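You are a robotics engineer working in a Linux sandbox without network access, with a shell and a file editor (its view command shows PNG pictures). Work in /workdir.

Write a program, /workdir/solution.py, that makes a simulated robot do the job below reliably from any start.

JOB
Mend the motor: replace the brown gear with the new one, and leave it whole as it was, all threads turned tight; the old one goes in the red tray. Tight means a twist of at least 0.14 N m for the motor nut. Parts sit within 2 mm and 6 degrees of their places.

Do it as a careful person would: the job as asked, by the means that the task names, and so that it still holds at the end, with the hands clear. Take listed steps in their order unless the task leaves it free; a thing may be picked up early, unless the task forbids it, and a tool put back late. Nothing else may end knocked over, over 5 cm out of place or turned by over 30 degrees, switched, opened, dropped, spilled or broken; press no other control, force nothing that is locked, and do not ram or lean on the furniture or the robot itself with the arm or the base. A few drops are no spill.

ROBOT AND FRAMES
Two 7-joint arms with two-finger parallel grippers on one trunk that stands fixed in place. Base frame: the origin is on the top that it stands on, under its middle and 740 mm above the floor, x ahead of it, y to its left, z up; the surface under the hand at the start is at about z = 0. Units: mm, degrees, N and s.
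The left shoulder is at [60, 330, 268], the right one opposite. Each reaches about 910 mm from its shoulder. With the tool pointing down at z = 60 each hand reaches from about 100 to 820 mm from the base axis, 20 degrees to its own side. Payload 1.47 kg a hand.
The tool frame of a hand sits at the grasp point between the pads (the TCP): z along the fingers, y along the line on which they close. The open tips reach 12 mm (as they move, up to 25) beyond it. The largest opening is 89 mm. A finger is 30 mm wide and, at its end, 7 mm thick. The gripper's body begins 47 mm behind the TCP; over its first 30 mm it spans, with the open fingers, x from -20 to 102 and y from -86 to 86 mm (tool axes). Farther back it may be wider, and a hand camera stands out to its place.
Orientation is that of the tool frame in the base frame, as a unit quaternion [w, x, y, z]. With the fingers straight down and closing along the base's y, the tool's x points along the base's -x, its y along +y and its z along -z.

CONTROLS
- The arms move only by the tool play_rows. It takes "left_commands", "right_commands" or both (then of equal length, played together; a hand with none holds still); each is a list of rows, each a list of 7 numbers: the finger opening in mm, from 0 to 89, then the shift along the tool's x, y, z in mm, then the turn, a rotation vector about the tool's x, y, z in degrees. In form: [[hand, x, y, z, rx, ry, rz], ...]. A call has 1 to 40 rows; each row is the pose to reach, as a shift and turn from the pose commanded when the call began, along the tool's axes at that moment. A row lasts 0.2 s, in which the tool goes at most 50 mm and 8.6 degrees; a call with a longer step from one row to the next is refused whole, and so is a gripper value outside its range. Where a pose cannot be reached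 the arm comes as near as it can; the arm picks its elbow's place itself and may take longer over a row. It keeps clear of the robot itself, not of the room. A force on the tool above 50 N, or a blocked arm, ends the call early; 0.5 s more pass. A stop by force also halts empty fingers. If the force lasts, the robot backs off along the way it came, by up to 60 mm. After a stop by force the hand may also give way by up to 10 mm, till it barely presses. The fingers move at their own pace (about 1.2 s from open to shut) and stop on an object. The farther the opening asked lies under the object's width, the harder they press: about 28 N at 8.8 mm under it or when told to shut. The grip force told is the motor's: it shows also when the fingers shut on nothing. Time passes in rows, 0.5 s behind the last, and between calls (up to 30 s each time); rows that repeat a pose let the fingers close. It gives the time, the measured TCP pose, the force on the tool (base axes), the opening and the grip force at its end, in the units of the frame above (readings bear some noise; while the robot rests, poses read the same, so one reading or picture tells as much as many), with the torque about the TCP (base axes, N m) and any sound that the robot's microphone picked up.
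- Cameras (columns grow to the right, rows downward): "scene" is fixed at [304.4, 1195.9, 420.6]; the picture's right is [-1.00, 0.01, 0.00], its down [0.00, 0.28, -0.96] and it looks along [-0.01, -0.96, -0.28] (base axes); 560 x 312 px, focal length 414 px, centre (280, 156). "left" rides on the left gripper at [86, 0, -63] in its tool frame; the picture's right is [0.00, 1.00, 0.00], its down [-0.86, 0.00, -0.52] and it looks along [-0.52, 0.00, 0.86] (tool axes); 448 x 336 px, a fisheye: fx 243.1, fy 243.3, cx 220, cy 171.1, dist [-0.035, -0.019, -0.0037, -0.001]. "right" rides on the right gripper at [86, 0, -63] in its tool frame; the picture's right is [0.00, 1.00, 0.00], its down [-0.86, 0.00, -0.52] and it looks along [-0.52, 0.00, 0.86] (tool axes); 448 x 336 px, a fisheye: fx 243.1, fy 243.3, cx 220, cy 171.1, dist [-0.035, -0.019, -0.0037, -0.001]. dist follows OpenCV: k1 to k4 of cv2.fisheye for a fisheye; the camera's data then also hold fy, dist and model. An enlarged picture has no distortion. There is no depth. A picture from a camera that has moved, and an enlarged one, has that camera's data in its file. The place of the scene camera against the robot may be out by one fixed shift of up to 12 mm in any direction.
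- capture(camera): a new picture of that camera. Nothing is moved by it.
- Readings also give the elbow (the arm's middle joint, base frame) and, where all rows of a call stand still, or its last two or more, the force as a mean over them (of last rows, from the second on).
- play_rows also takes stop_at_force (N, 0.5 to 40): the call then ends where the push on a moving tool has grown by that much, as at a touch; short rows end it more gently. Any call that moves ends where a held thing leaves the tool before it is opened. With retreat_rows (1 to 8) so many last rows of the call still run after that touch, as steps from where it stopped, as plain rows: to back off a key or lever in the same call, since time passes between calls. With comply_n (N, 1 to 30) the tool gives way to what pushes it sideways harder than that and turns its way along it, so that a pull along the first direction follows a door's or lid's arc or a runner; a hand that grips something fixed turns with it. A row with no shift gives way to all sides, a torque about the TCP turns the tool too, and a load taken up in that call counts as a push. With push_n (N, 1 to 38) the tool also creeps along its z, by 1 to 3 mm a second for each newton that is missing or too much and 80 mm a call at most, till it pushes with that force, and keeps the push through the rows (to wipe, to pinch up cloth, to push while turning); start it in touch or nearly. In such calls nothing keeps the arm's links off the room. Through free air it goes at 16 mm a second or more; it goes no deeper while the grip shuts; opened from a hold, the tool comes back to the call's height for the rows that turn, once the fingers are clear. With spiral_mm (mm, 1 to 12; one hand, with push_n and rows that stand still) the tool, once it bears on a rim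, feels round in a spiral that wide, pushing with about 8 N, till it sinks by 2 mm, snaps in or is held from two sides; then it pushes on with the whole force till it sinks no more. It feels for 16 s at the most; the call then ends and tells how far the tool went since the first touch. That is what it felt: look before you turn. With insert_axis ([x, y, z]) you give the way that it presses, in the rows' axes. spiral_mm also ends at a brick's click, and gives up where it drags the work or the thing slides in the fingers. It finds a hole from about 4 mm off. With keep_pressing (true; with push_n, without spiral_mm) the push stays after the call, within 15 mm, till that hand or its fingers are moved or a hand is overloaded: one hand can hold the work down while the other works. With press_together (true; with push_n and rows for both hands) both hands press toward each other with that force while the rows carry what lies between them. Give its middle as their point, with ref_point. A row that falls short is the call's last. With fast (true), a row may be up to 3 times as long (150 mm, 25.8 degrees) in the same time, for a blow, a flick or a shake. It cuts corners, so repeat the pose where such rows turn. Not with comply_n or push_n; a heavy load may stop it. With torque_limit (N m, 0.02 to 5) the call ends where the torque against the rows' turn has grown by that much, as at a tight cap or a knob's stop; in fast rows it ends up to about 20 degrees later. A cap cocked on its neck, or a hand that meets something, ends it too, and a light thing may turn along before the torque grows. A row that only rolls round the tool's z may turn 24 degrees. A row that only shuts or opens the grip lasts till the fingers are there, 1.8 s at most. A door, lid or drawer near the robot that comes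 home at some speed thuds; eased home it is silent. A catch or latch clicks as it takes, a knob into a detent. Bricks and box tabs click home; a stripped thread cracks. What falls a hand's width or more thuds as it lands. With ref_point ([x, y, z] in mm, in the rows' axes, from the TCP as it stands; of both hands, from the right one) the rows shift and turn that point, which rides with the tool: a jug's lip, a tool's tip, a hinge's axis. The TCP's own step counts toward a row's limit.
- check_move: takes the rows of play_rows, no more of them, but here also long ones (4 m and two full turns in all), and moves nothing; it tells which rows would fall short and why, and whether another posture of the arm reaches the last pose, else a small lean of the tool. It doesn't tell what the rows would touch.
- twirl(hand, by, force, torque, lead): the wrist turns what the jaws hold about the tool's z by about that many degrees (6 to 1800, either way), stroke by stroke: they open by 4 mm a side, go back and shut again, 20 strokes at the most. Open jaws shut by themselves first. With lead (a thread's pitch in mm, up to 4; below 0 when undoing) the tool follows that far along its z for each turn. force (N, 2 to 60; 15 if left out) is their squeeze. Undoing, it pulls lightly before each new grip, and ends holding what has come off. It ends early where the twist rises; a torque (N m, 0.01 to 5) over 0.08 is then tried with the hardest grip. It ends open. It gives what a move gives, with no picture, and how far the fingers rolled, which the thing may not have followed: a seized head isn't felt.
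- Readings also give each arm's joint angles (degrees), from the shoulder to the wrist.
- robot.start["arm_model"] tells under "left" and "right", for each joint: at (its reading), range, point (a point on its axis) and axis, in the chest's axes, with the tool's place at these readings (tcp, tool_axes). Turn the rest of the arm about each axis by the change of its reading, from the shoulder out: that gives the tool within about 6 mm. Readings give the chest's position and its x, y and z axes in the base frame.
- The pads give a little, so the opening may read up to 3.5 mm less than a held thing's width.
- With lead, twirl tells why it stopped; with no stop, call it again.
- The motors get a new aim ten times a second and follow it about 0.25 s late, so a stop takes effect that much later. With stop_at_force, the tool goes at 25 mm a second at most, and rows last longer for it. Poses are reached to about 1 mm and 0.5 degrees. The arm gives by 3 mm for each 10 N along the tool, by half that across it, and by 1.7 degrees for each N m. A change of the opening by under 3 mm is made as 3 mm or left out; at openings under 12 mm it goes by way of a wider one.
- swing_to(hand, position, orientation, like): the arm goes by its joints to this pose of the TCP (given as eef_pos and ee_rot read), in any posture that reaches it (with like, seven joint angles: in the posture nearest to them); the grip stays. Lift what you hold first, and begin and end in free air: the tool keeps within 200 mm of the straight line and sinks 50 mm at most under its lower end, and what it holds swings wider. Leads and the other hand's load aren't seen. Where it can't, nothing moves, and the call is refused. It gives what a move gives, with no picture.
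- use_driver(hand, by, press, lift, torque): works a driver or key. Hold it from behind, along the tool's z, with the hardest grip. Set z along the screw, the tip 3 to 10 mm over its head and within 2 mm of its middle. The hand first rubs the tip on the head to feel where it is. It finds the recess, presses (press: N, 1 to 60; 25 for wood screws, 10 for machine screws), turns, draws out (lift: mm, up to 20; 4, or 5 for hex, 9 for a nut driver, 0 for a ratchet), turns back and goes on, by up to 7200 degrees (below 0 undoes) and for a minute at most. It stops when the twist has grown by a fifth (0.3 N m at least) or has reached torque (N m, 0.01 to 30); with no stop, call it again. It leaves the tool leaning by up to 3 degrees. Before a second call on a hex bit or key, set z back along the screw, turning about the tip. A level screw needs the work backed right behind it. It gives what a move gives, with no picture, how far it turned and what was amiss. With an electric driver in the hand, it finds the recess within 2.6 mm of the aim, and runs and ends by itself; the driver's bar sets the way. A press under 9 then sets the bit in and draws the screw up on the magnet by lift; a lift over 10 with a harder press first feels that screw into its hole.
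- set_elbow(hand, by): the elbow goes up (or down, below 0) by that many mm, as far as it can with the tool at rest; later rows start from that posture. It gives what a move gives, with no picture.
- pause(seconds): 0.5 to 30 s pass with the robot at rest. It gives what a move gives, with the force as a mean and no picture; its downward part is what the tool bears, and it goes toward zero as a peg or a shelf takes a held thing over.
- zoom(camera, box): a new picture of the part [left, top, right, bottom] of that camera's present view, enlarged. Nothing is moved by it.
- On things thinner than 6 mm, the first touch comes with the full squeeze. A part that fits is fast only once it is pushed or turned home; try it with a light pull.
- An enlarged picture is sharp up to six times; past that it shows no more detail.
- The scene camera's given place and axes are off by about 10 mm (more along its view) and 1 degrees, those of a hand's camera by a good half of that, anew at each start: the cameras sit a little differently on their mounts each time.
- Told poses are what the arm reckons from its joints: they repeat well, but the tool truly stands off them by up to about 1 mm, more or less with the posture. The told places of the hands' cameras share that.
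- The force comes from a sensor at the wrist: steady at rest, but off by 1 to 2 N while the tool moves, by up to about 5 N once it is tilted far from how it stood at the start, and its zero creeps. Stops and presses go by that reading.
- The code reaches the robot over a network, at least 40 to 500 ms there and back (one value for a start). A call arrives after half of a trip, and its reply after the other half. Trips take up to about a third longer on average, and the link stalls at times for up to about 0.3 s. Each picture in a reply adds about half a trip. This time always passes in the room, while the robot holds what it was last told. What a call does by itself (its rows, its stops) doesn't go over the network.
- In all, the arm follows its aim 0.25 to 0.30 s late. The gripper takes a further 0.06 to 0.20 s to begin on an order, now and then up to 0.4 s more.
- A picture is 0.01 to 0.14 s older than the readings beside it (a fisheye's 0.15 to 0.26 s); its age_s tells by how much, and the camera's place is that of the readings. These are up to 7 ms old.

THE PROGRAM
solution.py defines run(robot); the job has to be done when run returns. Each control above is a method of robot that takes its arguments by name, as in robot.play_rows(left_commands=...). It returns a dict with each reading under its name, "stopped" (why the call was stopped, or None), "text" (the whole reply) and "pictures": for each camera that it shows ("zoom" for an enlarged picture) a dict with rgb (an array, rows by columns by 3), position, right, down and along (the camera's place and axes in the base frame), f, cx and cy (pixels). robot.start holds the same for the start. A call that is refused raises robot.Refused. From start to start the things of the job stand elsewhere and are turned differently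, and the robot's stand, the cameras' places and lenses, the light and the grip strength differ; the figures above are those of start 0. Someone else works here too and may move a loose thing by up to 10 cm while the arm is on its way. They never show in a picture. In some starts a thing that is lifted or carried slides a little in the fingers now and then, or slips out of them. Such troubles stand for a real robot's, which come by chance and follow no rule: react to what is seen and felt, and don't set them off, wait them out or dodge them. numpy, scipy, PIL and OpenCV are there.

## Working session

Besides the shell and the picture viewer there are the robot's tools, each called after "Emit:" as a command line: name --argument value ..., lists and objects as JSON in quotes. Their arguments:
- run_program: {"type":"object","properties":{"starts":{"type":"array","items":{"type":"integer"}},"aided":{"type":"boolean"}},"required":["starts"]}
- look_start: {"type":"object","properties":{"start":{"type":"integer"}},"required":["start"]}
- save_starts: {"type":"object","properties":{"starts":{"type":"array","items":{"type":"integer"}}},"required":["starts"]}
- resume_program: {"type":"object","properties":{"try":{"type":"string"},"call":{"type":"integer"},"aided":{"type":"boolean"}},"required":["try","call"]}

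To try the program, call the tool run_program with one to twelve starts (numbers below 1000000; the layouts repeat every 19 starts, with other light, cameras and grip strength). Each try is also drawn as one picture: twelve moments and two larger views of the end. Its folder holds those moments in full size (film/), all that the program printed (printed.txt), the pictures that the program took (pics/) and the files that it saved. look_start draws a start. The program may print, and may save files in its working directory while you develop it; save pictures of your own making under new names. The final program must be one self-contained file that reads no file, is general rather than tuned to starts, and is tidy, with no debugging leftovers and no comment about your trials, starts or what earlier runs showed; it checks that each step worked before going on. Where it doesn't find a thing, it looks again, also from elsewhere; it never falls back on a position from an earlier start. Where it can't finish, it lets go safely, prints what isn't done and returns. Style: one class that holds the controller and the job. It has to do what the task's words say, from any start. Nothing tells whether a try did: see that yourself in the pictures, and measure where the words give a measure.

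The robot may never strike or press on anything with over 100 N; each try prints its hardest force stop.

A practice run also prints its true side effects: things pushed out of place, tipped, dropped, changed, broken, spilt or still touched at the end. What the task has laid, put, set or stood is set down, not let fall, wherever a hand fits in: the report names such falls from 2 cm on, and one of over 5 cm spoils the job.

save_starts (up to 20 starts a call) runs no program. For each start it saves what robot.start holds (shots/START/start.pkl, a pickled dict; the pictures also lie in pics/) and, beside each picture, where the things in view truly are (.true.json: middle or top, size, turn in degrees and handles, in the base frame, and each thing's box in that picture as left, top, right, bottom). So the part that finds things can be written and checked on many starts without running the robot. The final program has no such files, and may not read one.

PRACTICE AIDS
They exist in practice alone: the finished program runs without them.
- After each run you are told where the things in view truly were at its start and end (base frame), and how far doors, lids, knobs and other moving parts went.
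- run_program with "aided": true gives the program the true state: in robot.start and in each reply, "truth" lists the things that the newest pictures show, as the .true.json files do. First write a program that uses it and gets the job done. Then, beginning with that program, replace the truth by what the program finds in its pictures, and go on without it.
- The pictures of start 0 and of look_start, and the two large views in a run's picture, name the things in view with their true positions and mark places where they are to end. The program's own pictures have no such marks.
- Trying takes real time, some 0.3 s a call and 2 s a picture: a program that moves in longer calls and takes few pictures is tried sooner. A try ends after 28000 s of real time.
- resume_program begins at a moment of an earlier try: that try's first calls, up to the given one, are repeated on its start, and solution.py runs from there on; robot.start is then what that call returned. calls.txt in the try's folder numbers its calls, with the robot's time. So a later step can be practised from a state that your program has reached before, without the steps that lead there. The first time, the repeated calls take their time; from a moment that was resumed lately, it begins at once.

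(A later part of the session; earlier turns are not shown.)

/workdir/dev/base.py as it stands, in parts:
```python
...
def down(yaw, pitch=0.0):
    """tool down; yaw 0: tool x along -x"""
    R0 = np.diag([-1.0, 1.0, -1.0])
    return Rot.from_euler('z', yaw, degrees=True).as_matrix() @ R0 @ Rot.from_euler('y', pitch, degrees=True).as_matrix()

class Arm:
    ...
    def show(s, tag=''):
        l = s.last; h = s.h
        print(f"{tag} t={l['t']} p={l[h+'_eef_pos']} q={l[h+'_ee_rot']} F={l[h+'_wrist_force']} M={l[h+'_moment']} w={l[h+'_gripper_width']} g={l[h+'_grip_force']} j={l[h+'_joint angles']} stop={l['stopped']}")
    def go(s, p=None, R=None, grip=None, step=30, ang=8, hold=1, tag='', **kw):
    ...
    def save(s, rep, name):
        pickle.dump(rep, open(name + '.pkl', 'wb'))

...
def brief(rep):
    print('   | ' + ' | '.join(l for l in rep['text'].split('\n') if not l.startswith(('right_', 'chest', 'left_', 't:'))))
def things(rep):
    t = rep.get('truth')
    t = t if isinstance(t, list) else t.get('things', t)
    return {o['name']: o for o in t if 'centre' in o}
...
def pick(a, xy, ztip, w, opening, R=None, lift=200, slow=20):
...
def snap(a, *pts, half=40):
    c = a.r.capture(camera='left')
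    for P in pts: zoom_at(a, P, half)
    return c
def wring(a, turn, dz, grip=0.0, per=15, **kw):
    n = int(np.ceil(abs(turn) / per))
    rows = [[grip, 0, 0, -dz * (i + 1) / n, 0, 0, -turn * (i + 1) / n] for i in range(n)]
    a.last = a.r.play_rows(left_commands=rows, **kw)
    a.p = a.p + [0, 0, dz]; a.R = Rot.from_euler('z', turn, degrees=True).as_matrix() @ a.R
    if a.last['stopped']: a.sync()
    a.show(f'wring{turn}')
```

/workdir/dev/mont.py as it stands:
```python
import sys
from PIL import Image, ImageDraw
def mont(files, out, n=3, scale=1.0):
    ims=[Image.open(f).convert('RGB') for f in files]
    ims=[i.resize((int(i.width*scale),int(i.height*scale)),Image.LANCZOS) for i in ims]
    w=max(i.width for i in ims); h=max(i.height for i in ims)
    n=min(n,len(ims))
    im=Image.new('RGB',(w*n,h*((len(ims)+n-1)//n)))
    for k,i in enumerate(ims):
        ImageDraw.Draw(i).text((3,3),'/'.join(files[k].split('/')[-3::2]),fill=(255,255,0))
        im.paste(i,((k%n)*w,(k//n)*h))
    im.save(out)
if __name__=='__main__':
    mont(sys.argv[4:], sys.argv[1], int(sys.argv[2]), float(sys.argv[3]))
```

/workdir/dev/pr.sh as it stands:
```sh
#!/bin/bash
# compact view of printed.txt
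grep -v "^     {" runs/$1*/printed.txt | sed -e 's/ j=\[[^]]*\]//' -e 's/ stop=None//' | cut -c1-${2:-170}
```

Emit:
resume_program --try "012_start0" --call 192 --aided true

```text
start 0: the program ran to its end; ended at 429 s after 71 calls; force stops 0; side effects: none; picture: runs/013_start0/film.png
truly, at the start (base frame, mm): gear middle [416.0, 496.0, 26.0], turned -135.0 degrees; motor shell middle [227.0, 261.0, 83.0], turned -135.0 degrees; red axle washer middle [227.0, 261.0, 124.0], turned -135.0 degrees; motor nut middle [227.0, 261.0, 134.0], turned -135.0 degrees; red tray top [504.0, 549.0, 16.0], turned -135.0 degrees; hub motor leaflet middle [363.0, 42.0, 133.0], turned -134.0 degrees; red tray middle [504.0, 549.0, 24.0], turned -135.0 degrees; motor parts board middle [373.0, 362.0, 10.0], turned -135.0 degrees; motor core middle [227.0, 261.0, 74.0], turned -135.0 degrees
truly, at the end (base frame, mm): gear middle [208.0, 281.0, 81.0], turned -135.0 degrees; gear middle [220.0, 235.0, 81.0], turned -135.0 degrees; gear middle [253.0, 268.0, 81.0], turned -136.0 degrees; blue gear retainer middle [222.0, 266.0, 94.0], turned -135.0 degrees; axle bearing middle [227.0, 261.0, 106.0], turned -151.0 degrees; motor shell middle [383.0, 323.0, 51.0], turned -135.0 degrees; red axle washer middle [380.0, 453.0, 15.0], turned -135.0 degrees; motor nut middle [344.0, 419.0, 20.0], turned 45.0 degrees; brown gear middle [505.0, 547.0, 22.0], turned -135.0 degrees; red tray top [504.0, 550.0, 16.0], turned -135.0 degrees; motor core middle [227.0, 261.0, 74.0], turned -135.0 degrees; motor parts board middle [373.0, 362.0, 10.0], turned -135.0 degrees; hub motor leaflet middle [363.0, 42.0, 133.0], turned -134.0 degrees; red tray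 middle [504.0, 550.0, 24.0], turned -135.0 degrees
137.0]}
     {'name': 'cassette parts board', 'centre': [213.0, 310.0, -294.0], 'size': [660.0, 300.0, 36.0], 'yaw': -135.0, 'tilt': 0, 'foot_top_z': [-312.0, -276.0]}
bearing home above t=422.6 p=[227.7, 261.1, 125.8] q=[-0.002, 0.926, 0.378, 0.004] F=[0.2, 5.2, 12.3] M=[0.05, -0.01, -0.07] w=27.3 g=27.9 j=[1.9, -67.3, 25.5, 177.3, 24.7, 69.5, 47.6] stop=None
bearing home t=423.9 p=[227.7, 261.2, 122.4] q=[-0.002, 0.926, 0.379, 0.003] F=[-3.0, 5.5, 18.3] M=[0.11, 0.08, 0.0] w=26.9 g=27.6 j=[2.1, -66.9, 25.8, 177.7, 25.0, 68.8, 47.8] stop=None
 t=424.9 p=[227.7, 261.2, 122.4] q=[-0.001, 0.925, 0.379, 0.001] F=[-1.1, -0.9, 8.6] M=[0.05, 0.03, -0.03] w=26.9 g=27.6 j=[2.0, -66.7, 25.7, 177.6, 25.0, 68.8, 47.6] stop=None
 t=426.7 p=[227.6, 261.2, 122.3] q=[-0.001, 0.926, 0.377, 0.001] F=[0.3, 0.2, -0.1] M=[-0.03, 0.04, 0.0] w=39.9 g=0.1 j=[2.0, -66.7, 25.7, 177.7, 25.0, 68.8, 47.5] stop=None
 t=428.5 p=[226.2, 261.8, 189.9] q=[-0.001, 0.924, 0.381, 0.002] F=[0.2, -0.1, -0.3] M=[0.01, 0.03, 0.01] w=39.9 g=0.1 j=[-1.7, -70.3, 19.9, 167.9, 18.7, 81.6, 47.3] stop=None
     {'name': 'gear', 'centre': [208.0, 281.0, 81.0], 'size': [38.0, 38.0, 12.0], 'yaw': -135.0, 'tilt': 0, 'foot_top_z': [75.0, 87.0]}
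     {'name': 'gear', 'centre': [220.0, 235.0, 81.0], 'size': [38.0, 38.0, 12.0], 'yaw': -135.0, 'tilt': 0, 'foot_top_z': [75.0, 87.0]}
     {'name': 'gear', 'centre': [253.0, 268.0, 81.0], 'size': [38.0, 38.0, 12.0], 'yaw': -136.0, 'tilt': 0, 'foot_top_z': [75.0, 87.0]}
     {'name': 'blue gear retainer', 'centre': [222.0, 266.0, 94.0], 'size': [63.0, 56.0, 14.0], 'yaw': -135.0, 'tilt': 0, 'foot_top_z': [87.0, 101.0]}
     {'name': 'axle bearing', 'centre': [227.0, 261.0, 106.0], 'size': [28.0, 28.0, 8.0], 'yaw': -151.0, 'tilt': 2, 'foot_top_z': [102.0, 111.0]}
     {'name': 'motor shell', 'centre': [383.0, 323.0, 51.0], 'size': [120.0, 117.0, 78.0], 'yaw': -135.0, 'tilt': 0, 'foot_top_z': [12.0, 90.0]}
     {'name': 'red axle washer', 'centre': [380.0, 453.0, 15.0], 'size': [25.0, 25.0, 5.0], 'yaw': -135.0, 'tilt': 0, 'foot_top_z': [12.0, 17.0]}
     {'name': 'motor nut', 'centre': [344.0, 419.0, 20.0], 'size': [19.0, 22.0, 15.0], 'yaw': 45.0, 'tilt': 0, 'foot_top_z': [12.0, 27.0]}
     {'name': 'brown gear', 'centre': [505.0, 547.0, 22.0], 'size': [38.0, 36.0, 12.0], 'yaw': -135.0, 'tilt': 0, 'foot_top_z': [16.0, 28.0]}
     {'name': 'motor core', 'centre': [227.0, 261.0, 74.0], 'size': [140.0, 124.0, 124.0], 'yaw': -135.0, 'tilt': 0, 'foot_top_z': [12.0, 137.0]}
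```

```bash
cd /workdir; dev/pr.sh 013 150 | grep -v "^ t=" | sed -e 's/ q=\[[^]]*\]//' -e 's/stop=stopped in.*/STOP/'; python3 dev/mont.py /tmp/m.png 4 0.8 $(ls runs/013_start0/pics/*zoom.png | tail -7)
```

```text
gear half tooth above t=325.7 p=[207.2, 280.9, 121.0] F=[0.1, 0.0, -0.1] M=[-0.01, 0.03, 0.02] w=38.1 g=28.3
gear half tooth t=327.9 p=[207.6, 280.9, 113.1] F=[0.1, 0.3, 0.2] M=[0.0, 0.0, 0.02] w=38.1 g=27.6 STOP
gear off [1.2, 0] above t=331.8 p=[208.1, 280.7, 121.7] F=[0.2, 0.1, -0.4] M=[-0.03, 0.03, 0.01] w=38.1 g=27.5
gear off [1.2, 0] t=333.5 p=[207.7, 280.5, 118.5] F=[-0.6, 0.0, -0.5] M=[-0.02, 0.04, 0.01] w=38.1 g=27.5 stop=stopp
gear off [0, 2.0] above t=335.5 p=[206.8, 282.9, 121.8] F=[0.3, -0.2, -0.3] M=[0.03, 0.06, 0.01] w=38.1 g=27.7
gear off [0, 2.0] t=336.9 p=[207.4, 283.0, 120.9] F=[-0.1, 0.0, 0.5] M=[-0.01, 0.04, 0.01] w=38.1 g=28.0 stop=stoppe
gear above t=338.9 p=[207.5, 280.4, 121.7] F=[0.4, 0.0, -0.3] M=[-0.01, 0.07, 0.0] w=38.1 g=28.6
gear t=342.3 p=[207.5, 280.8, 101.8] F=[-0.1, -0.4, 0.3] M=[-0.02, 0.04, 0.01] w=38.1 g=27.4 STOP
swing t=350.7 p=[226.6, 262.0, 190.7] F=[0.0, 0.1, -0.1] M=[-0.03, 0.0, 0.01] w=45.8 g=0.1
   | 
down t=358.4 p=[429.4, 427.3, 42.0] F=[0.2, 0.2, -0.2] M=[-0.04, 0.02, 0.01] w=31.8 g=0.1
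shut t=359.9 p=[429.7, 427.3, 42.1] F=[0.2, 0.2, -0.2] M=[-0.04, 0.03, 0.01] w=22.0 g=27.3
lift3 t=361.3 p=[429.6, 427.3, 44.3] F=[0.0, 0.0, -0.3] M=[-0.01, 0.0, 0.01] w=22.0 g=28.2
lift t=363.3 p=[429.6, 427.2, 65.3] F=[0.0, 0.0, -0.4] M=[-0.01, 0.01, 0.0] w=22.0 g=27.8
lift t=365.7 p=[429.5, 426.9, 180.3] F=[0.2, 0.1, -0.3] M=[-0.01, 0.03, 0.01] w=22.0 g=28.3
ret 3deg above t=370.7 p=[226.4, 261.8, 170.0] F=[0.2, 0.1, 0.2] M=[-0.01, 0.02, 0.02] w=22.0 g=27.6
ret 3deg t=377.5 p=[227.3, 261.7, 116.6] F=[0.3, -0.3, -0.1] M=[0.04, 0.05, 0.0] w=22.0 g=28.0 STOP
ret above t=381.5 p=[226.9, 261.7, 126.1] F=[0.1, 0.0, -0.5] M=[0.0, 0.02, 0.0] w=22.0 g=27.8
ret t=383.4 p=[227.1, 261.4, 122.4] F=[0.6, -0.1, 0.5] M=[0.01, 0.04, 0.02] w=22.0 g=27.6 STOP
down t=393.4 p=[458.0, 375.6, 37.5] F=[0.4, 0.1, -0.1] M=[-0.02, 0.05, 0.01] w=39.9 g=0.1
shut t=394.8 p=[458.0, 375.7, 37.7] F=[0.4, 0.4, 0.2] M=[-0.03, 0.05, 0.01] w=28.0 g=27.8
lift3 t=396.3 p=[457.9, 375.4, 40.9] F=[0.3, 0.0, -0.7] M=[0.0, 0.04, 0.01] w=28.0 g=28.5
lift t=398.1 p=[458.0, 375.4, 60.4] F=[0.3, 0.1, -0.4] M=[-0.02, 0.04, 0.0] w=28.0 g=27.8
lift t=401.3 p=[458.4, 375.6, 179.1] F=[0.0, 0.2, -0.3] M=[-0.05, 0.0, 0.01] w=28.0 g=27.9
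bearing above t=404.5 p=[225.9, 261.7, 165.6] F=[0.1, 0.0, -0.2] M=[0.0, 0.02, 0.0] w=28.0 g=27.5
bearing t=406.3 p=[226.1, 261.0, 160.4] F=[0.2, -0.2, 0.5] M=[-0.03, 0.02, 0.01] w=28.0 g=27.9 STOP
wring-100 t=408.1 p=[226.6, 261.9, 158.2] F=[-3.2, 0.3, 6.8] M=[0.06, 0.14, 0.15] w=28.0 g=27.3
wring100 t=409.9 p=[227.3, 261.1, 154.3] F=[0.5, 0.7, 7.4] M=[-0.04, 0.05, -0.04] w=27.6 g=27.5
wring-100 t=411.7 p=[227.2, 260.9, 150.6] F=[-2.9, -0.3, 9.7] M=[0.05, 0.11, 0.17] w=27.6 g=27.8
wring100 t=413.4 p=[227.4, 261.2, 145.8] F=[-2.8, 0.5, 11.8] M=[0.05, 0.12, -0.13] w=26.9 g=28.1
wring-100 t=415.4 p=[227.5, 260.7, 140.8] F=[-2.6, -2.0, 10.5] M=[0.05, 0.04, 0.11] w=27.3 g=28.0
wring100 t=417.2 p=[227.7, 261.1, 135.6] F=[-2.4, 3.8, 13.0] M=[0.07, 0.04, -0.07] w=26.9 g=27.3
wring-100 t=419.0 p=[227.7, 260.7, 131.2] F=[-1.8, -1.0, 12.4] M=[0.03, 0.13, 0.15] w=27.3 g=27.3
wring100 t=420.8 p=[227.7, 261.2, 125.8] F=[0.8, 5.3, 12.1] M=[0.07, 0.03, -0.11] w=27.3 g=27.7
bearing home above t=422.6 p=[227.7, 261.1, 125.8] F=[0.2, 5.2, 12.3] M=[0.05, -0.01, -0.07] w=27.3 g=27.9
bearing home t=423.9 p=[227.7, 261.2, 122.4] F=[-3.0, 5.5, 18.3] M=[0.11, 0.08, 0.0] w=26.9 g=27.6
```

View /tmp/m.png

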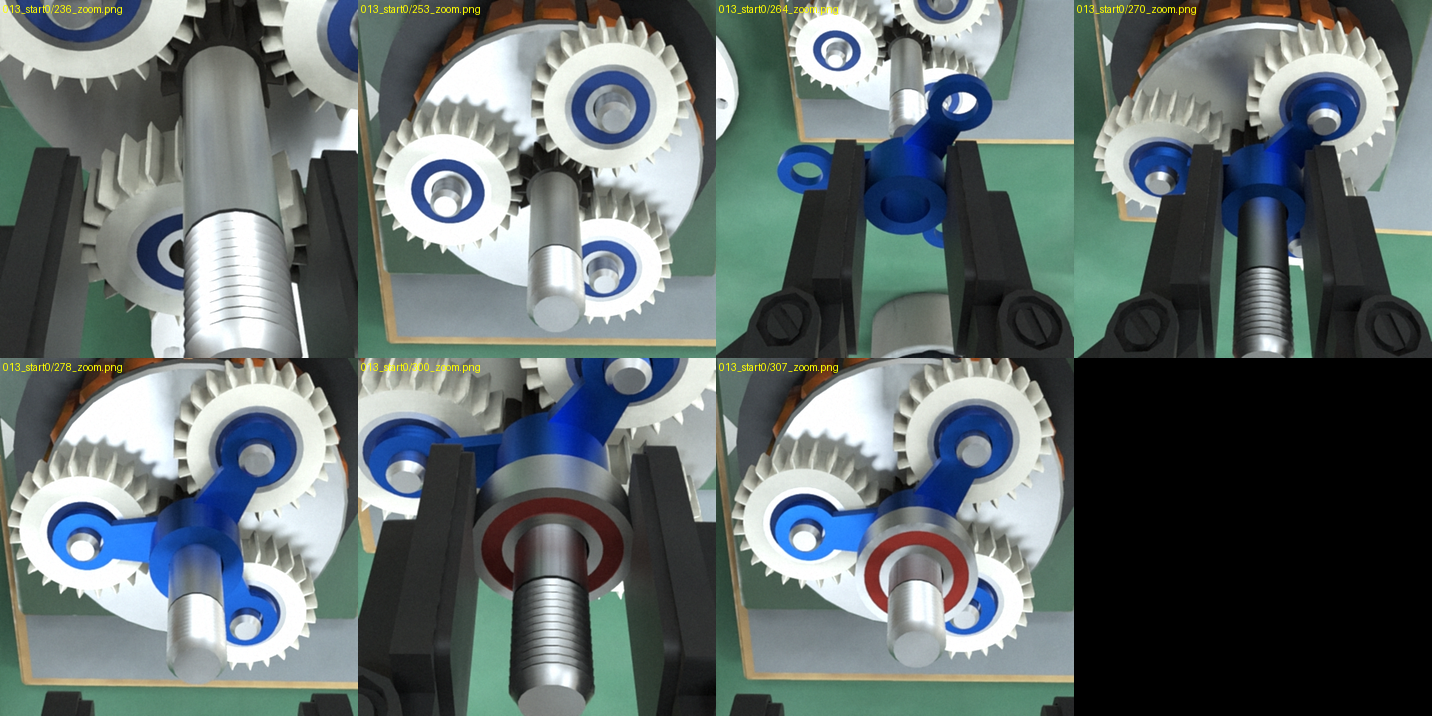

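```bash
cd /workdir; grep "axle bearing\|'blue gear\|^swing" runs/013*/printed.txt | cut -c1-200; tail -1 runs/013*/calls.txt;  ls runs/013*/pics/*.png | tail -14 | xargs -n1 basename | tr '\n' ' '
```

```text
     {'name': 'blue gear retainer', 'centre': [424.0, 431.0, 19.0], 'size': [63.0, 56.0, 14.0], 'yaw': -135.0, 'tilt': 0, 'foot_top_z': [12.0, 26.0]}
     {'name': 'axle bearing', 'centre': [458.0, 376.0, 16.0], 'size': [28.0, 28.0, 8.0], 'yaw': -135.0, 'tilt': 0, 'foot_top_z': [12.0, 20.0]}
swing t=350.7 p=[226.6, 262.0, 190.7] q=[-0.002, 0.925, 0.38, 0.001] F=[0.0, 0.1, -0.1] M=[-0.03, 0.0, 0.01] w=45.8 g=0.1 j=[-4.7, -70.9, 22.1, 167.4, 20.8, 82.6, 44.7] stop=None
     {'name': 'blue gear retainer', 'centre': [424.0, 431.0, 19.0], 'size': [63.0, 56.0, 14.0], 'yaw': -135.0, 'tilt': 0, 'foot_top_z': [12.0, 26.0]}
     {'name': 'axle bearing', 'centre': [458.0, 376.0, 16.0], 'size': [28.0, 28.0, 8.0], 'yaw': -135.0, 'tilt': 0, 'foot_top_z': [12.0, 20.0]}
     {'name': 'blue gear retainer', 'centre': [222.0, 266.0, 94.0], 'size': [63.0, 56.0, 14.0], 'yaw': -135.0, 'tilt': 0, 'foot_top_z': [87.0, 101.0]}
     {'name': 'axle bearing', 'centre': [458.0, 376.0, 16.0], 'size': [28.0, 28.0, 8.0], 'yaw': -135.0, 'tilt': 0, 'foot_top_z': [12.0, 20.0]}
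     {'name': 'blue gear retainer', 'centre': [222.0, 266.0, 94.0], 'size': [63.0, 56.0, 14.0], 'yaw': -135.0, 'tilt': 0, 'foot_top_z': [87.0, 101.0]}
     {'name': 'axle bearing', 'centre': [227.0, 261.0, 106.0], 'size': [28.0, 28.0, 8.0], 'yaw': -151.0, 'tilt': 2, 'foot_top_z': [102.0, 111.0]}
     {'name': 'blue gear retainer', 'centre': [222.0, 266.0, 94.0], 'size': [63.0, 56.0, 14.0], 'yaw': -135.0, 'tilt': 0, 'foot_top_z': [87.0, 101.0]}
     {'name': 'axle bearing', 'centre': [227.0, 261.0, 106.0], 'size': [28.0, 28.0, 8.0], 'yaw': -151.0, 'tilt': 2, 'foot_top_z': [102.0, 111.0]}
263 429.1 s zoom
235_left.png 236_zoom.png 252_left.png 253_zoom.png 263_left.png 264_zoom.png 269_left.png 270_zoom.png 277_left.png 278_zoom.png 299_left.png 300_zoom.png 306_left.png 307_zoom.png 
```

```bash
cd /workdir; cat > dev/e9.py <<'EOF'
def probe(a, xy, ztop, zlow, tag, f=8):
    a.go([xy[0], xy[1], ztop], hold=0, step=20, tag=tag + ' above')
    x = a.p.copy(); R = a.R
    a.go([xy[0], xy[1], zlow], step=4, hold=0, stop_at_force=f, tag=tag)
    a.p = np.array([x[0], x[1], a.p[2]]); a.R = R
def tr(c, *names):
    t = things(c); print('   >', [(n, t[n]['centre'], t[n]['yaw'], t[n]['tilt'], t[n]['foot_top_z']) for n in names if n in t])
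def run(robot):
    a = Arm(robot); a.R = down(-135)
    M = np.array([227.0, 261.2])
    a.go([M[0], M[1], 170], grip=15, hold=0)
    probe(a, M, 142, 120, 'press', 35)
    a.go([M[0], M[1], 200], step=15, hold=0)
    tr(snap(a, [M[0], M[1], 105], half=55), 'axle bearing', 'motor core')
    pick(a, [383.3, 323.2], 74, 44, 60, lift=235)
    a.go([M[0], M[1], 235], hold=0)
    snap(a, a.p - [0, 0, 10], half=70)
    probe(a, M, 170, 120, 'shell', 10)
    a.go(grip=60, hold=0); a.go([M[0], M[1], 190], step=15, hold=0)
    tr(snap(a, [M[0], M[1], 122], half=55), 'motor shell', 'motor core')
    pick(a, [380.3, 453.8], 12.8, 25, 40, lift=175)
    a.go([M[0], M[1], 175], hold=0, step=40)
    snap(a, a.p - [0, 0, 23], half=45)
    probe(a, M, 167, 140, 'washer')
    a.go(grip=36, hold=0); a.go([M[0], M[1], 190], step=15, hold=0)
    tr(snap(a, [M[0], M[1], 125], half=45), 'red axle washer', 'motor core')
    a.go([344.7, 418.6, 190], down(-105), hold=0, step=40)
    pick(a, [344.7, 418.6], 13.8, 19, 34, lift=175)
    a.go([M[0], M[1], 175], hold=0, step=40)
    snap(a, a.p - [0, 0, 23], half=45)
    probe(a, M, 169, 155, 'nut', 4)
    a.go(a.p - [0, 0, 1], hold=0, grip=12, tag='push')
    for k in range(16):
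        wring(a, -180, -0.625, grip=12, per=22.5, torque_limit=0.1)
        if k % 3 == 0 or a.last['stopped']: tr(snap(a), 'motor nut', 'motor core')
        if a.last['stopped']: break
        a.go(grip=28, hold=0); wring(a, 180, 0, grip=28, per=22.5); a.go(grip=12, hold=0)
EOF
cat dev/base.py dev/e9.py > solution.py
```

```text
(no output)
```

Emit:
resume_program --try "013_start0" --call 263 --aided true

```text
start 0: the program ran to its end; ended at 601 s after 102 calls; force stops 0; side effects: hm nut is still touched; picture: runs/014_start0/film.png
truly, at the start (base frame, mm): gear middle [416.0, 496.0, 26.0], turned -135.0 degrees; motor shell middle [227.0, 261.0, 83.0], turned -135.0 degrees; red axle washer middle [227.0, 261.0, 124.0], turned -135.0 degrees; motor nut middle [227.0, 261.0, 134.0], turned -135.0 degrees; red tray top [504.0, 549.0, 16.0], turned -135.0 degrees; hub motor leaflet middle [363.0, 42.0, 133.0], turned -134.0 degrees; red tray middle [504.0, 549.0, 24.0], turned -135.0 degrees; motor parts board middle [373.0, 362.0, 10.0], turned -135.0 degrees; motor core middle [227.0, 261.0, 74.0], turned -135.0 degrees
truly, at the end (base frame, mm): motor shell middle [227.0, 262.0, 83.0], turned -135.0 degrees; red axle washer middle [227.0, 261.0, 124.0], turned -136.0 degrees; motor nut middle [227.0, 262.0, 134.0], turned 46.0 degrees; brown gear middle [505.0, 547.0, 22.0], turned -135.0 degrees; red tray top [504.0, 550.0, 16.0], turned -135.0 degrees; motor core middle [227.0, 262.0, 74.0], turned -135.0 degrees; motor parts board middle [373.0, 362.0, 10.0], turned -135.0 degrees; hub motor leaflet middle [363.0, 42.0, 133.0], turned -134.0 degrees; red tray middle [504.0, 550.0, 24.0], turned -135.0 degrees
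01, -0.609, 0.793, 0.0] F=[0.5, 0.1, -0.3] M=[-0.03, 0.08, 0.0] w=28.3 g=0.0 j=[37.4, -67.3, -15.3, 173.7, -14.8, 73.3, -69.3] stop=None
wring180 t=578.4 p=[227.5, 261.3, 156.0] q=[0.001, 0.792, 0.61, 0.002] F=[0.4, 0.2, -0.1] M=[-0.04, 0.04, 0.01] w=28.3 g=0.1 j=[-4.2, -71.3, 26.3, 172.8, 25.4, 77.4, 74.3] stop=None
 t=580.4 p=[227.4, 261.5, 155.5] q=[0.0, 0.793, 0.609, 0.0] F=[0.4, 0.3, -0.2] M=[-0.07, 0.08, -0.01] w=19.2 g=16.9 j=[-4.3, -70.8, 26.3, 172.7, 25.3, 77.4, 74.1] stop=None
wring-180 t=583.6 p=[227.0, 261.2, 155.0] q=[0.0, -0.61, 0.793, -0.002] F=[0.3, 0.1, -0.1] M=[0.03, 0.16, 0.0] w=18.9 g=16.7 j=[37.3, -67.5, -15.5, 173.8, -14.9, 73.3, -69.3] stop=None
   > [('motor nut', [227.0, 262.0, 136.0], 45.0, 0, [128.0, 143.0]), ('motor core', [227.0, 262.0, 74.0], -135.0, 0, [12.0, 137.0])]
 t=585.1 p=[227.0, 261.2, 154.9] q=[0.0, -0.61, 0.792, -0.002] F=[0.4, 0.2, -0.3] M=[-0.05, 0.06, 0.01] w=28.3 g=0.2 j=[37.3, -67.4, -15.5, 173.8, -14.8, 73.3, -69.3] stop=None
wring180 t=587.6 p=[227.2, 261.6, 155.0] q=[0.0, 0.793, 0.609, 0.0] F=[-0.6, -0.1, -0.9] M=[-0.01, -0.07, 0.01] w=28.3 g=0.0 j=[-4.2, -70.7, 26.2, 172.8, 25.3, 77.2, 74.1] stop=None
 t=589.6 p=[227.4, 261.6, 155.0] q=[-0.001, 0.794, 0.608, 0.001] F=[0.6, 0.2, 0.0] M=[-0.03, 0.11, -0.01] w=18.9 g=16.7 j=[-4.1, -70.7, 26.3, 172.8, 25.2, 77.2, 74.2] stop=None
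wring-180 t=591.9 p=[226.9, 261.2, 154.3] q=[0.0, -0.609, 0.793, -0.003] F=[-0.3, -0.7, 0.1] M=[-0.11, -0.02, -0.03] w=18.9 g=16.8 j=[36.6, -67.3, -14.9, 173.9, -14.2, 73.0, -70.0] stop=None
 t=593.3 p=[226.9, 261.2, 154.3] q=[0.0, -0.61, 0.793, -0.002] F=[0.3, 0.4, -0.4] M=[-0.07, 0.04, 0.0] w=28.3 g=0.1 j=[36.6, -67.2, -14.8, 173.9, -14.1, 72.9, -69.9] stop=None
wring180 t=595.8 p=[227.4, 261.3, 154.5] q=[-0.001, 0.792, 0.61, 0.002] F=[0.5, 0.1, -0.4] M=[-0.02, 0.08, -0.01] w=28.3 g=0.1 j=[-4.7, -71.0, 27.1, 172.8, 26.0, 77.4, 73.9] stop=None
 t=597.8 p=[227.1, 261.4, 154.6] q=[-0.001, 0.793, 0.609, 0.001] F=[0.1, 0.2, -0.2] M=[-0.03, 0.08, 0.0] w=18.9 g=16.6 j=[-4.6, -71.0, 27.0, 172.8, 25.9, 77.4, 73.8] stop=None
wring-180 t=600.4 p=[227.1, 261.8, 153.6] q=[0.0, -0.617, 0.787, -0.001] F=[0.2, -0.1, 0.1] M=[-0.02, 0.07, -0.14] w=18.9 g=16.7 j=[36.5, -67.2, -14.8, 173.9, -14.2, 72.9, -69.0] stop=stopped in row 8 (left hand): the torque grew by the amount asked; the commanded pose is now the measured one
   > [('motor nut', [227.0, 262.0, 134.0], 46.0, 0, [127.0, 142.0]), ('motor core', [227.0, 262.0, 74.0], -135.0, 0, [12.0, 137.0])]
```

```bash
cd /workdir; dev/pr.sh 014 190 | grep -v "^ t=\|^lift\|^wring180" | sed -e 's/ q=\[[^]]*\]//' -e 's/stop=stopped in row [0-9]* (left hand): the force.*/STOP/'; tail -1 runs/014*/calls.txt
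```

```text
press above t=432.0 p=[226.9, 261.2, 141.9] F=[0.3, 0.3, 0.0] M=[-0.05, 0.04, 0.02] w=14.7 g=0.1
press t=434.2 p=[227.2, 260.8, 134.6] F=[-0.5, 0.9, 1.8] M=[0.01, -0.01, 0.01] w=14.0 g=0.1 STOP
   > [('axle bearing', [227.0, 261.0, 105.0], -151.0, 0, [101.0, 109.0]), ('motor core', [227.0, 261.0, 74.0], -135.0, 0, [12.0, 137.0])]
down t=442.3 p=[383.2, 322.4, 98.5] F=[0.3, 0.0, -0.1] M=[-0.01, 0.05, 0.02] w=59.5 g=0.1
shut t=444.4 p=[383.1, 322.4, 98.3] F=[-0.5, 0.3, 1.1] M=[0.0, 0.08, 0.03] w=44.1 g=28.2
shell above t=455.4 p=[227.5, 261.1, 169.3] F=[0.4, 0.0, -4.4] M=[-0.03, 0.07, 0.02] w=44.1 g=27.9
shell t=457.4 p=[227.0, 260.6, 154.1] F=[0.4, -0.3, -4.6] M=[0.03, 0.07, 0.0] w=44.1 g=27.3 STOP
   > [('motor shell', [227.0, 261.0, 83.0], -135.0, 0, [44.0, 122.0]), ('motor core', [227.0, 261.0, 74.0], -135.0, 0, [12.0, 137.0])]
down t=466.4 p=[380.8, 453.9, 38.5] F=[0.4, 0.0, -0.3] M=[-0.01, 0.07, 0.01] w=39.5 g=0.0
shut t=468.1 p=[380.8, 453.9, 38.6] F=[0.2, 0.0, 0.1] M=[-0.01, 0.03, 0.01] w=24.8 g=27.4
washer above t=478.3 p=[227.5, 260.3, 168.1] F=[0.5, 0.0, -0.3] M=[0.0, 0.07, 0.01] w=24.8 g=27.8
washer t=479.9 p=[227.3, 260.7, 160.6] F=[0.1, 0.4, -0.2] M=[-0.02, 0.05, 0.0] w=24.8 g=27.7 STOP
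   > [('red axle washer', [227.0, 261.0, 125.0], -136.0, 0, [122.0, 127.0]), ('motor core', [227.0, 261.0, 74.0], -135.0, 0, [12.0, 137.0])]
down t=490.5 p=[345.1, 419.0, 38.7] F=[0.3, 0.0, 0.1] M=[0.0, 0.05, 0.01] w=32.9 g=0.1
shut t=492.1 p=[344.9, 418.8, 39.4] F=[0.5, -0.3, -0.1] M=[0.03, 0.09, 0.01] w=18.9 g=27.8
nut above t=501.2 p=[227.3, 261.6, 169.6] F=[0.2, -0.2, 0.4] M=[0.02, 0.04, 0.01] w=18.9 g=28.3
nut t=502.8 p=[227.4, 261.2, 161.9] F=[0.2, -0.1, 0.3] M=[-0.03, 0.08, 0.0] w=18.9 g=28.1 STOP
push t=504.3 p=[227.4, 261.2, 161.9] F=[-0.7, 0.5, 2.6] M=[-0.01, 0.08, 0.02] w=18.9 g=17.1
wring-180 t=506.7 p=[227.2, 261.5, 161.1] F=[-0.8, 0.5, 3.5] M=[-0.05, 0.06, 0.03] w=18.9 g=17.1
   > [('motor nut', [227.0, 261.0, 141.0], -135.0, 0, [134.0, 149.0]), ('motor core', [227.0, 261.0, 74.0], -135.0, 0, [12.0, 137.0])]
wring-180 t=516.0 p=[226.9, 260.9, 159.3] F=[-0.3, -0.2, 0.0] M=[-0.03, 0.08, -0.02] w=18.9 g=17.2
wring-180 t=524.7 p=[227.1, 261.2, 159.3] F=[-0.3, 0.0, 0.1] M=[-0.13, 0.08, -0.01] w=18.9 g=16.1
wring-180 t=533.3 p=[227.0, 260.8, 158.4] F=[-0.3, 0.0, -0.4] M=[-0.13, 0.14, -0.01] w=18.9 g=17.4
   > [('motor nut', [227.0, 262.0, 139.0], 45.0, 0, [132.0, 147.0]), ('motor core', [227.0, 262.0, 74.0], -135.0, 0, [12.0, 137.0])]
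wring-180 t=541.8 p=[227.1, 261.4, 157.9] F=[-0.3, 0.0, -0.4] M=[-0.05, 0.04, 0.01] w=18.9 g=16.2
wring-180 t=549.7 p=[227.1, 261.6, 157.6] F=[0.6, -0.2, -0.3] M=[-0.01, 0.12, -0.03] w=18.9 g=16.7
wring-180 t=557.9 p=[227.2, 261.3, 156.6] F=[-0.4, -0.1, -0.3] M=[-0.01, 0.1, -0.01] w=18.9 g=16.6
   > [('motor nut', [227.0, 262.0, 138.0], -135.0, 0, [130.0, 145.0]), ('motor core', [227.0, 262.0, 74.0], -135.0, 0, [12.0, 137.0])]
wring-180 t=566.5 p=[227.2, 261.2, 156.1] F=[-0.6, 0.4, -0.2] M=[-0.04, 0.07, 0.01] w=18.9 g=16.8
wring-180 t=574.6 p=[227.2, 261.1, 155.4] F=[0.5, -0.5, -0.3] M=[0.04, 0.13, -0.02] w=18.9 g=16.5
wring-180 t=583.6 p=[227.0, 261.2, 155.0] F=[0.3, 0.1, -0.1] M=[0.03, 0.16, 0.0] w=18.9 g=16.7
   > [('motor nut', [227.0, 262.0, 136.0], 45.0, 0, [128.0, 143.0]), ('motor core', [227.0, 262.0, 74.0], -135.0, 0, [12.0, 137.0])]
wring-180 t=591.9 p=[226.9, 261.2, 154.3] F=[-0.3, -0.7, 0.1] M=[-0.11, -0.02, -0.03] w=18.9 g=16.8
wring-180 t=600.4 p=[227.1, 261.8, 153.6] F=[0.2, -0.1, 0.1] M=[-0.02, 0.07, -0.14] w=18.9 g=16.7 stop=stopped in row 8 (left hand): the torque grew by the amo
   > [('motor nut', [227.0, 262.0, 134.0], 46.0, 0, [127.0, 142.0]), ('motor core', [227.0, 262.0, 74.0], -135.0, 0, [12.0, 137.0])]
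365 600.7 s capture
```

```bash
cd /workdir; cat > dev/e10.py <<'EOF'
def tr(c, *names):
    t = things(c); print('   >', [(n, t[n]['centre'], t[n]['yaw'], t[n]['tilt'], t[n]['foot_top_z']) for n in names if n in t])
def run(robot):
    a = Arm(robot); a.grip = 0
    a.go(grip=28, hold=0); wring(a, 120, 0, grip=28, per=22.5); a.go(grip=0, hold=1)
    for k in range(12):
        wring(a, -4, 0, per=2); a.last = robot.pause(seconds=0.5); a.show('rest'); brief(a.last)
        if k % 3 == 2: tr(snap(a), 'motor nut', 'motor core', 'motor shell')
EOF
cat dev/base.py dev/e10.py > solution.py
cat > dev/vis.py <<'EOF'
import json, numpy as np, cv2
from PIL import Image
from scipy.spatial.transform import Rotation as Rot
def load(path):
    path = path[:-4] if path.endswith('.png') else path
    d = json.load(open(path + '.json')); d['rgb'] = np.array(Image.open(path + '.png').convert('RGB'))
    for k in ('position', 'right', 'down', 'along'): d[k] = np.array(d[k])
    return d
def axes(p):
    A = np.array([p['right'], p['down'], p['along']]).T
    u, _, vt = np.linalg.svd(A); return u @ vt
def proj(p, P, mount=np.zeros(6)):
    A = axes(p); q = (np.asarray(P, float) - p['position']) @ A - mount[:3]
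    q = q @ Rot.from_rotvec(mount[3:]).as_matrix()
    if p.get('model') == 'fisheye':
        r = np.hypot(q[..., 0], q[..., 1]) + 1e-9; th = np.arctan2(r, q[..., 2]); k = p['dist']
        d = th * (1 + k[0] * th**2 + k[1] * th**4 + k[2] * th**6 + k[3] * th**8) / r
        return np.stack([p['cx'] + p['f'] * d * q[..., 0], p['cy'] + p['fy'] * d * q[..., 1]], -1)
    return np.stack([p['cx'] + p['f'] * q[..., 0] / q[..., 2], p['cy'] + p['f'] * q[..., 1] / q[..., 2]], -1)
def top(p, c, half, res, mount=np.zeros(6)):
    g = np.arange(-half, half + res / 2, res); X, Y = np.meshgrid(c[0] + g, c[1] - g)
    uv = proj(p, np.stack([X, Y, np.full_like(X, c[2])], -1), mount).astype(np.float32)
    return cv2.remap(p['rgb'], uv[..., 0] - .5, uv[..., 1] - .5, cv2.INTER_LINEAR)
def dots(p, amin=60):
    g = cv2.GaussianBlur(p['rgb'].astype(np.float32).max(2), (0, 0), 1)
    bg = cv2.morphologyEx(g, cv2.MORPH_CLOSE, np.ones((51, 51), np.uint8))
    n, lab, st, cen = cv2.connectedComponentsWithStats((g < 0.62 * bg).astype(np.uint8))
    return [(cen[i] + .5, st[i, 4]) for i in range(1, n) if amin < st[i, 4] < 1400 and st[i, 4] > 0.7 * st[i, 2] * st[i, 3]]
EOF
cat > dev/cal0.py <<'EOF'
import sys; sys.path.insert(0, 'dev')
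from vis import *
from scipy.optimize import least_squares
pics = [load(f'runs/008_start0/pics/{n}_zoom') for n in (121, 124, 127, 131, 134)]
obs = []
for p in pics:
    d = sorted(dots(p), key=lambda t: -t[1])[:6]
    a = np.radians(-135 + 60 * np.arange(6)); P = np.c_[383.3 + 17 * np.cos(a), 323.2 + 17 * np.sin(a), np.full(6, 90)]
    uv = proj(p, P); D = np.array([x[0] for x in d]); uv += D.mean(0) - uv.mean(0)
    obs.append(D[[np.argmin(np.linalg.norm(D - u, axis=1)) for u in uv]])
def res(x, fixz):
    a = x[9] + np.radians(60 * np.arange(6)); P = np.c_[x[6] + x[10] * np.cos(a), x[7] + x[10] * np.sin(a), np.full(6, 90 if fixz else x[8])]
    return np.concatenate([(proj(p, P, x[:6]) - o).ravel() for p, o in zip(pics, obs)])
for fixz in (0, 1):
    r = least_squares(res, [0] * 6 + [383.3, 323.2, 90, np.radians(-135), 17], args=(fixz,), x_scale=[1] * 3 + [.01] * 3 + [1, 1, 1, .01, 1])
    print(np.round(r.x[:3], 2), np.round(np.degrees(r.x[3:6]), 3), np.round(r.x[6:9], 2), np.degrees(r.x[9]), r.x[10], 'rms px', r.fun.std())
    print(np.round(r.fun.reshape(5, 6, 2).mean(1), 2).tolist())
np.save('dev/mount0.npy', r.x[:6])
EOF
python3 dev/cal0.py
```

```text
[-1.3  -5.55 -6.03] [ 0.108 -0.585  0.377] [383.66 323.32  89.33] -135.87021841357944 17.34115260757209 rms px 0.4904783312335782
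[[0.26, 0.61], [-0.76, -0.05], [-0.23, -0.61], [0.77, 0.05], [-0.05, -0.0]]
[-1.3  -4.54 -5.57] [ 0.313 -0.583  0.366] [ 383.66  323.32 8512.46] -135.86003037608685 17.20776197463623 rms px 0.5158304120899737
[[0.32, 0.65], [-0.79, -0.12], [-0.28, -0.45], [0.8, 0.09], [-0.06, -0.18]]
```

Emit:
resume_program --try "014_start0" --call 365 --aided true

```text
start 0: the program ran to its end; ended at 637 s after 31 calls; force stops 0; side effects: hm nut is still touched; picture: runs/015_start0/film.png
truly, at the start (base frame, mm): gear middle [416.0, 496.0, 26.0], turned -135.0 degrees; motor shell middle [227.0, 261.0, 83.0], turned -135.0 degrees; red axle washer middle [227.0, 261.0, 124.0], turned -135.0 degrees; motor nut middle [227.0, 261.0, 134.0], turned -135.0 degrees; red tray top [504.0, 549.0, 16.0], turned -135.0 degrees; hub motor leaflet middle [363.0, 42.0, 133.0], turned -134.0 degrees; red tray middle [504.0, 549.0, 24.0], turned -135.0 degrees; motor parts board middle [373.0, 362.0, 10.0], turned -135.0 degrees; motor core middle [227.0, 261.0, 74.0], turned -135.0 degrees
truly, at the end (base frame, mm): motor shell middle [227.0, 262.0, 83.0], turned -135.0 degrees; red axle washer middle [227.0, 262.0, 124.0], turned -138.0 degrees; motor nut middle [227.0, 262.0, 134.0], turned 30.0 degrees; brown gear middle [505.0, 547.0, 22.0], turned -135.0 degrees; red tray top [504.0, 550.0, 16.0], turned -135.0 degrees; motor core middle [227.0, 262.0, 74.0], turned -135.0 degrees; motor parts board middle [373.0, 362.0, 10.0], turned -135.0 degrees; hub motor leaflet middle [363.0, 42.0, 133.0], turned -134.0 degrees; red tray middle [504.0, 550.0, 24.0], turned -135.0 degrees
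0.0] M=[0.03, 0.03, 0.3] w=20.6 g=28.1 j=[15.1, -66.1, 7.2, 174.3, 7.1, 71.6, 5.1] stop=None
rest t=624.0 p=[227.4, 261.4, 154.0] q=[0.002, 0.995, -0.096, 0.003] F=[0.3, -0.4, 0.2] M=[-0.06, 0.08, 0.19] w=20.6 g=27.4 j=[15.2, -66.1, 7.2, 174.3, 7.1, 71.6, 4.9] stop=None
   | 
wring-4 t=625.2 p=[227.5, 261.4, 153.9] q=[0.002, 0.992, -0.129, 0.002] F=[0.5, -0.2, -0.5] M=[-0.03, 0.01, 0.29] w=21.3 g=28.1 j=[16.1, -66.1, 6.2, 174.3, 6.2, 71.5, 1.9] stop=None
rest t=626.4 p=[227.5, 261.4, 153.9] q=[0.002, 0.991, -0.131, 0.002] F=[0.0, -0.6, -0.1] M=[-0.02, 0.04, 0.07] w=21.3 g=27.7 j=[16.1, -66.0, 6.2, 174.3, 6.2, 71.5, 1.7] stop=None
   | 
wring-4 t=627.6 p=[227.5, 261.4, 153.9] q=[0.001, 0.987, -0.162, 0.002] F=[0.3, -0.5, 0.2] M=[-0.09, 0.12, 0.23] w=21.7 g=27.8 j=[17.0, -66.0, 5.4, 174.3, 5.3, 71.3, -1.2] stop=None
rest t=628.9 p=[227.5, 261.4, 153.9] q=[0.001, 0.986, -0.164, 0.002] F=[0.9, 0.0, 0.0] M=[-0.07, 0.1, 0.26] w=21.7 g=27.9 j=[17.0, -66.0, 5.4, 174.3, 5.3, 71.3, -1.4] stop=None
   | 
   > [('motor nut', [227.0, 262.0, 134.0], 30.0, 0, [127.0, 142.0]), ('motor core', [227.0, 262.0, 74.0], -135.0, 0, [12.0, 137.0]), ('motor shell', [227.0, 262.0, 83.0], -135.0, 0, [44.0, 122.0])]
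wring-4 t=630.4 p=[227.5, 261.4, 153.9] q=[0.002, 0.98, -0.199, 0.002] F=[0.7, -0.2, 0.1] M=[-0.03, 0.11, 0.26] w=21.7 g=28.0 j=[17.9, -65.9, 4.3, 174.3, 4.4, 71.3, -4.6] stop=None
rest t=631.6 p=[227.5, 261.3, 153.9] q=[0.002, 0.98, -0.2, 0.002] F=[0.5, 0.2, 0.1] M=[-0.11, 0.14, 0.22] w=21.7 g=27.9 j=[18.0, -65.9, 4.3, 174.3, 4.3, 71.3, -4.7] stop=None
   | 
wring-4 t=632.8 p=[227.6, 261.3, 153.9] q=[0.001, 0.973, -0.232, 0.002] F=[0.5, 0.2, 0.1] M=[-0.13, 0.12, 0.22] w=22.0 g=28.1 j=[18.8, -65.9, 3.4, 174.4, 3.5, 71.2, -7.7] stop=None
rest t=634.1 p=[227.5, 261.3, 153.9] q=[0.001, 0.972, -0.234, 0.002] F=[0.3, -0.3, -0.4] M=[0.07, 0.0, 0.07] w=22.0 g=27.9 j=[18.9, -65.9, 3.4, 174.4, 3.4, 71.2, -7.9] stop=None
   | 
wring-4 t=635.3 p=[227.5, 261.3, 153.9] q=[0.002, 0.963, -0.269, 0.003] F=[0.3, -0.1, -0.2] M=[-0.05, 0.06, 0.19] w=22.0 g=27.1 j=[19.8, -65.9, 2.4, 174.4, 2.5, 71.1, -11.2] stop=None
rest t=636.5 p=[227.5, 261.3, 153.9] q=[0.002, 0.963, -0.27, 0.003] F=[0.4, 0.3, 0.1] M=[-0.09, 0.07, 0.17] w=22.0 g=27.7 j=[19.9, -65.9, 2.4, 174.4, 2.4, 71.1, -11.3] stop=None
   | 
   > [('motor nut', [227.0, 262.0, 134.0], 30.0, 0, [127.0, 142.0]), ('motor core', [227.0, 262.0, 74.0], -135.0, 0, [12.0, 137.0]), ('motor shell', [227.0, 262.0, 83.0], -135.0, 0, [44.0, 122.0])]
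```

```bash
cd /workdir; dev/pr.sh 015 190 | grep -v "^ t=\|^lift\|^wring\|^   | $" | sed -e 's/ p=\[[^]]*\]//' 
```

```text
rest t=608.5 q=[0.003, 0.994, 0.111, 0.001] F=[0.3, 0.1, -0.1] M=[-0.12, -0.08, -0.02] w=19.2 g=27.6
rest t=610.9 q=[0.002, 0.997, 0.078, 0.001] F=[1.1, -0.4, -0.1] M=[0.11, -0.05, -0.05] w=19.2 g=28.2
rest t=613.5 q=[0.002, 0.999, 0.043, 0.001] F=[0.4, -0.2, -0.3] M=[0.11, -0.04, 0.17] w=19.2 g=28.2
   > [('motor nut', [227.0, 262.0, 134.0], 36.0, 0, [127.0, 142.0]), ('motor core', [227.0, 262.0, 74.0], -135.0, 0, [12.0, 137.0]), ('motor shell', [227.0, 262.0, 83.0], -135.0, 0, [44.0, 1
rest t=616.3 q=[0.001, 1.0, 0.009, 0.002] F=[0.0, -1.1, 0.0] M=[0.21, -0.07, 0.2] w=19.2 g=28.2
rest t=618.7 q=[0.001, 1.0, -0.027, 0.002] F=[1.0, -0.4, 0.1] M=[-0.05, 0.08, 0.23] w=19.6 g=28.4
rest t=621.1 q=[0.002, 0.998, -0.06, 0.002] F=[0.5, 0.3, 0.1] M=[-0.11, 0.12, 0.34] w=20.3 g=27.7
   > [('motor nut', [227.0, 262.0, 134.0], 31.0, 0, [127.0, 142.0]), ('motor core', [227.0, 262.0, 74.0], -135.0, 0, [12.0, 137.0]), ('motor shell', [227.0, 262.0, 83.0], -135.0, 0, [44.0, 1
rest t=624.0 q=[0.002, 0.995, -0.096, 0.003] F=[0.3, -0.4, 0.2] M=[-0.06, 0.08, 0.19] w=20.6 g=27.4
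rest t=626.4 q=[0.002, 0.991, -0.131, 0.002] F=[0.0, -0.6, -0.1] M=[-0.02, 0.04, 0.07] w=21.3 g=27.7
rest t=628.9 q=[0.001, 0.986, -0.164, 0.002] F=[0.9, 0.0, 0.0] M=[-0.07, 0.1, 0.26] w=21.7 g=27.9
   > [('motor nut', [227.0, 262.0, 134.0], 30.0, 0, [127.0, 142.0]), ('motor core', [227.0, 262.0, 74.0], -135.0, 0, [12.0, 137.0]), ('motor shell', [227.0, 262.0, 83.0], -135.0, 0, [44.0, 1
rest t=631.6 q=[0.002, 0.98, -0.2, 0.002] F=[0.5, 0.2, 0.1] M=[-0.11, 0.14, 0.22] w=21.7 g=27.9
rest t=634.1 q=[0.001, 0.972, -0.234, 0.002] F=[0.3, -0.3, -0.4] M=[0.07, 0.0, 0.07] w=22.0 g=27.9
rest t=636.5 q=[0.002, 0.963, -0.27, 0.003] F=[0.4, 0.3, 0.1] M=[-0.09, 0.07, 0.17] w=22.0 g=27.7
   > [('motor nut', [227.0, 262.0, 134.0], 30.0, 0, [127.0, 142.0]), ('motor core', [227.0, 262.0, 74.0], -135.0, 0, [12.0, 137.0]), ('motor shell', [227.0, 262.0, 83.0], -135.0, 0, [44.0, 1
```

```bash
cd /workdir; cat > dev/geo0.py <<'EOF'
import sys; sys.path.insert(0, 'dev')
from vis import *
m = np.load('dev/mount0.npy')
items = [('006_start0/pics/092_zoom', (380.3, 453.8, 17), 22), ('006_start0/pics/071_zoom', (344.7, 418.6, 27), 22), ('012_start0/pics/168_zoom', (458.3, 375.9, 20), 22),
 ('012_start0/pics/189_zoom', (429.5, 426.9, 15), 44), ('012_start0/pics/216_zoom', (415.9, 496.6, 32), 22), ('013_start0/pics/253_zoom', (226.8, 261.3, 87), 55),
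 ('006_start0/pics/111_left', (383.5, 323.2, 62), 66), ('004_start0/pics/058_zoom', (227, 261.2, 142), 22)]
out = []
for f, c, h in items:
    im = top(load('runs/' + f), c, h, h / 220, m)[:440, :440].copy()
    for r in range(5, int(h) + 1, 5 if h < 30 else 10): cv2.circle(im, (220, 220), int(round(r / h * 220)), (255, 255, 0), 1, cv2.LINE_AA) if (r % 10 == 5 or h < 30) else None
    out.append(im)
Image.fromarray(np.vstack([np.hstack(out[:4]), np.hstack(out[4:])])).save('/tmp/m.png')
EOF
python3 dev/geo0.py
```

```text
(no output)
```

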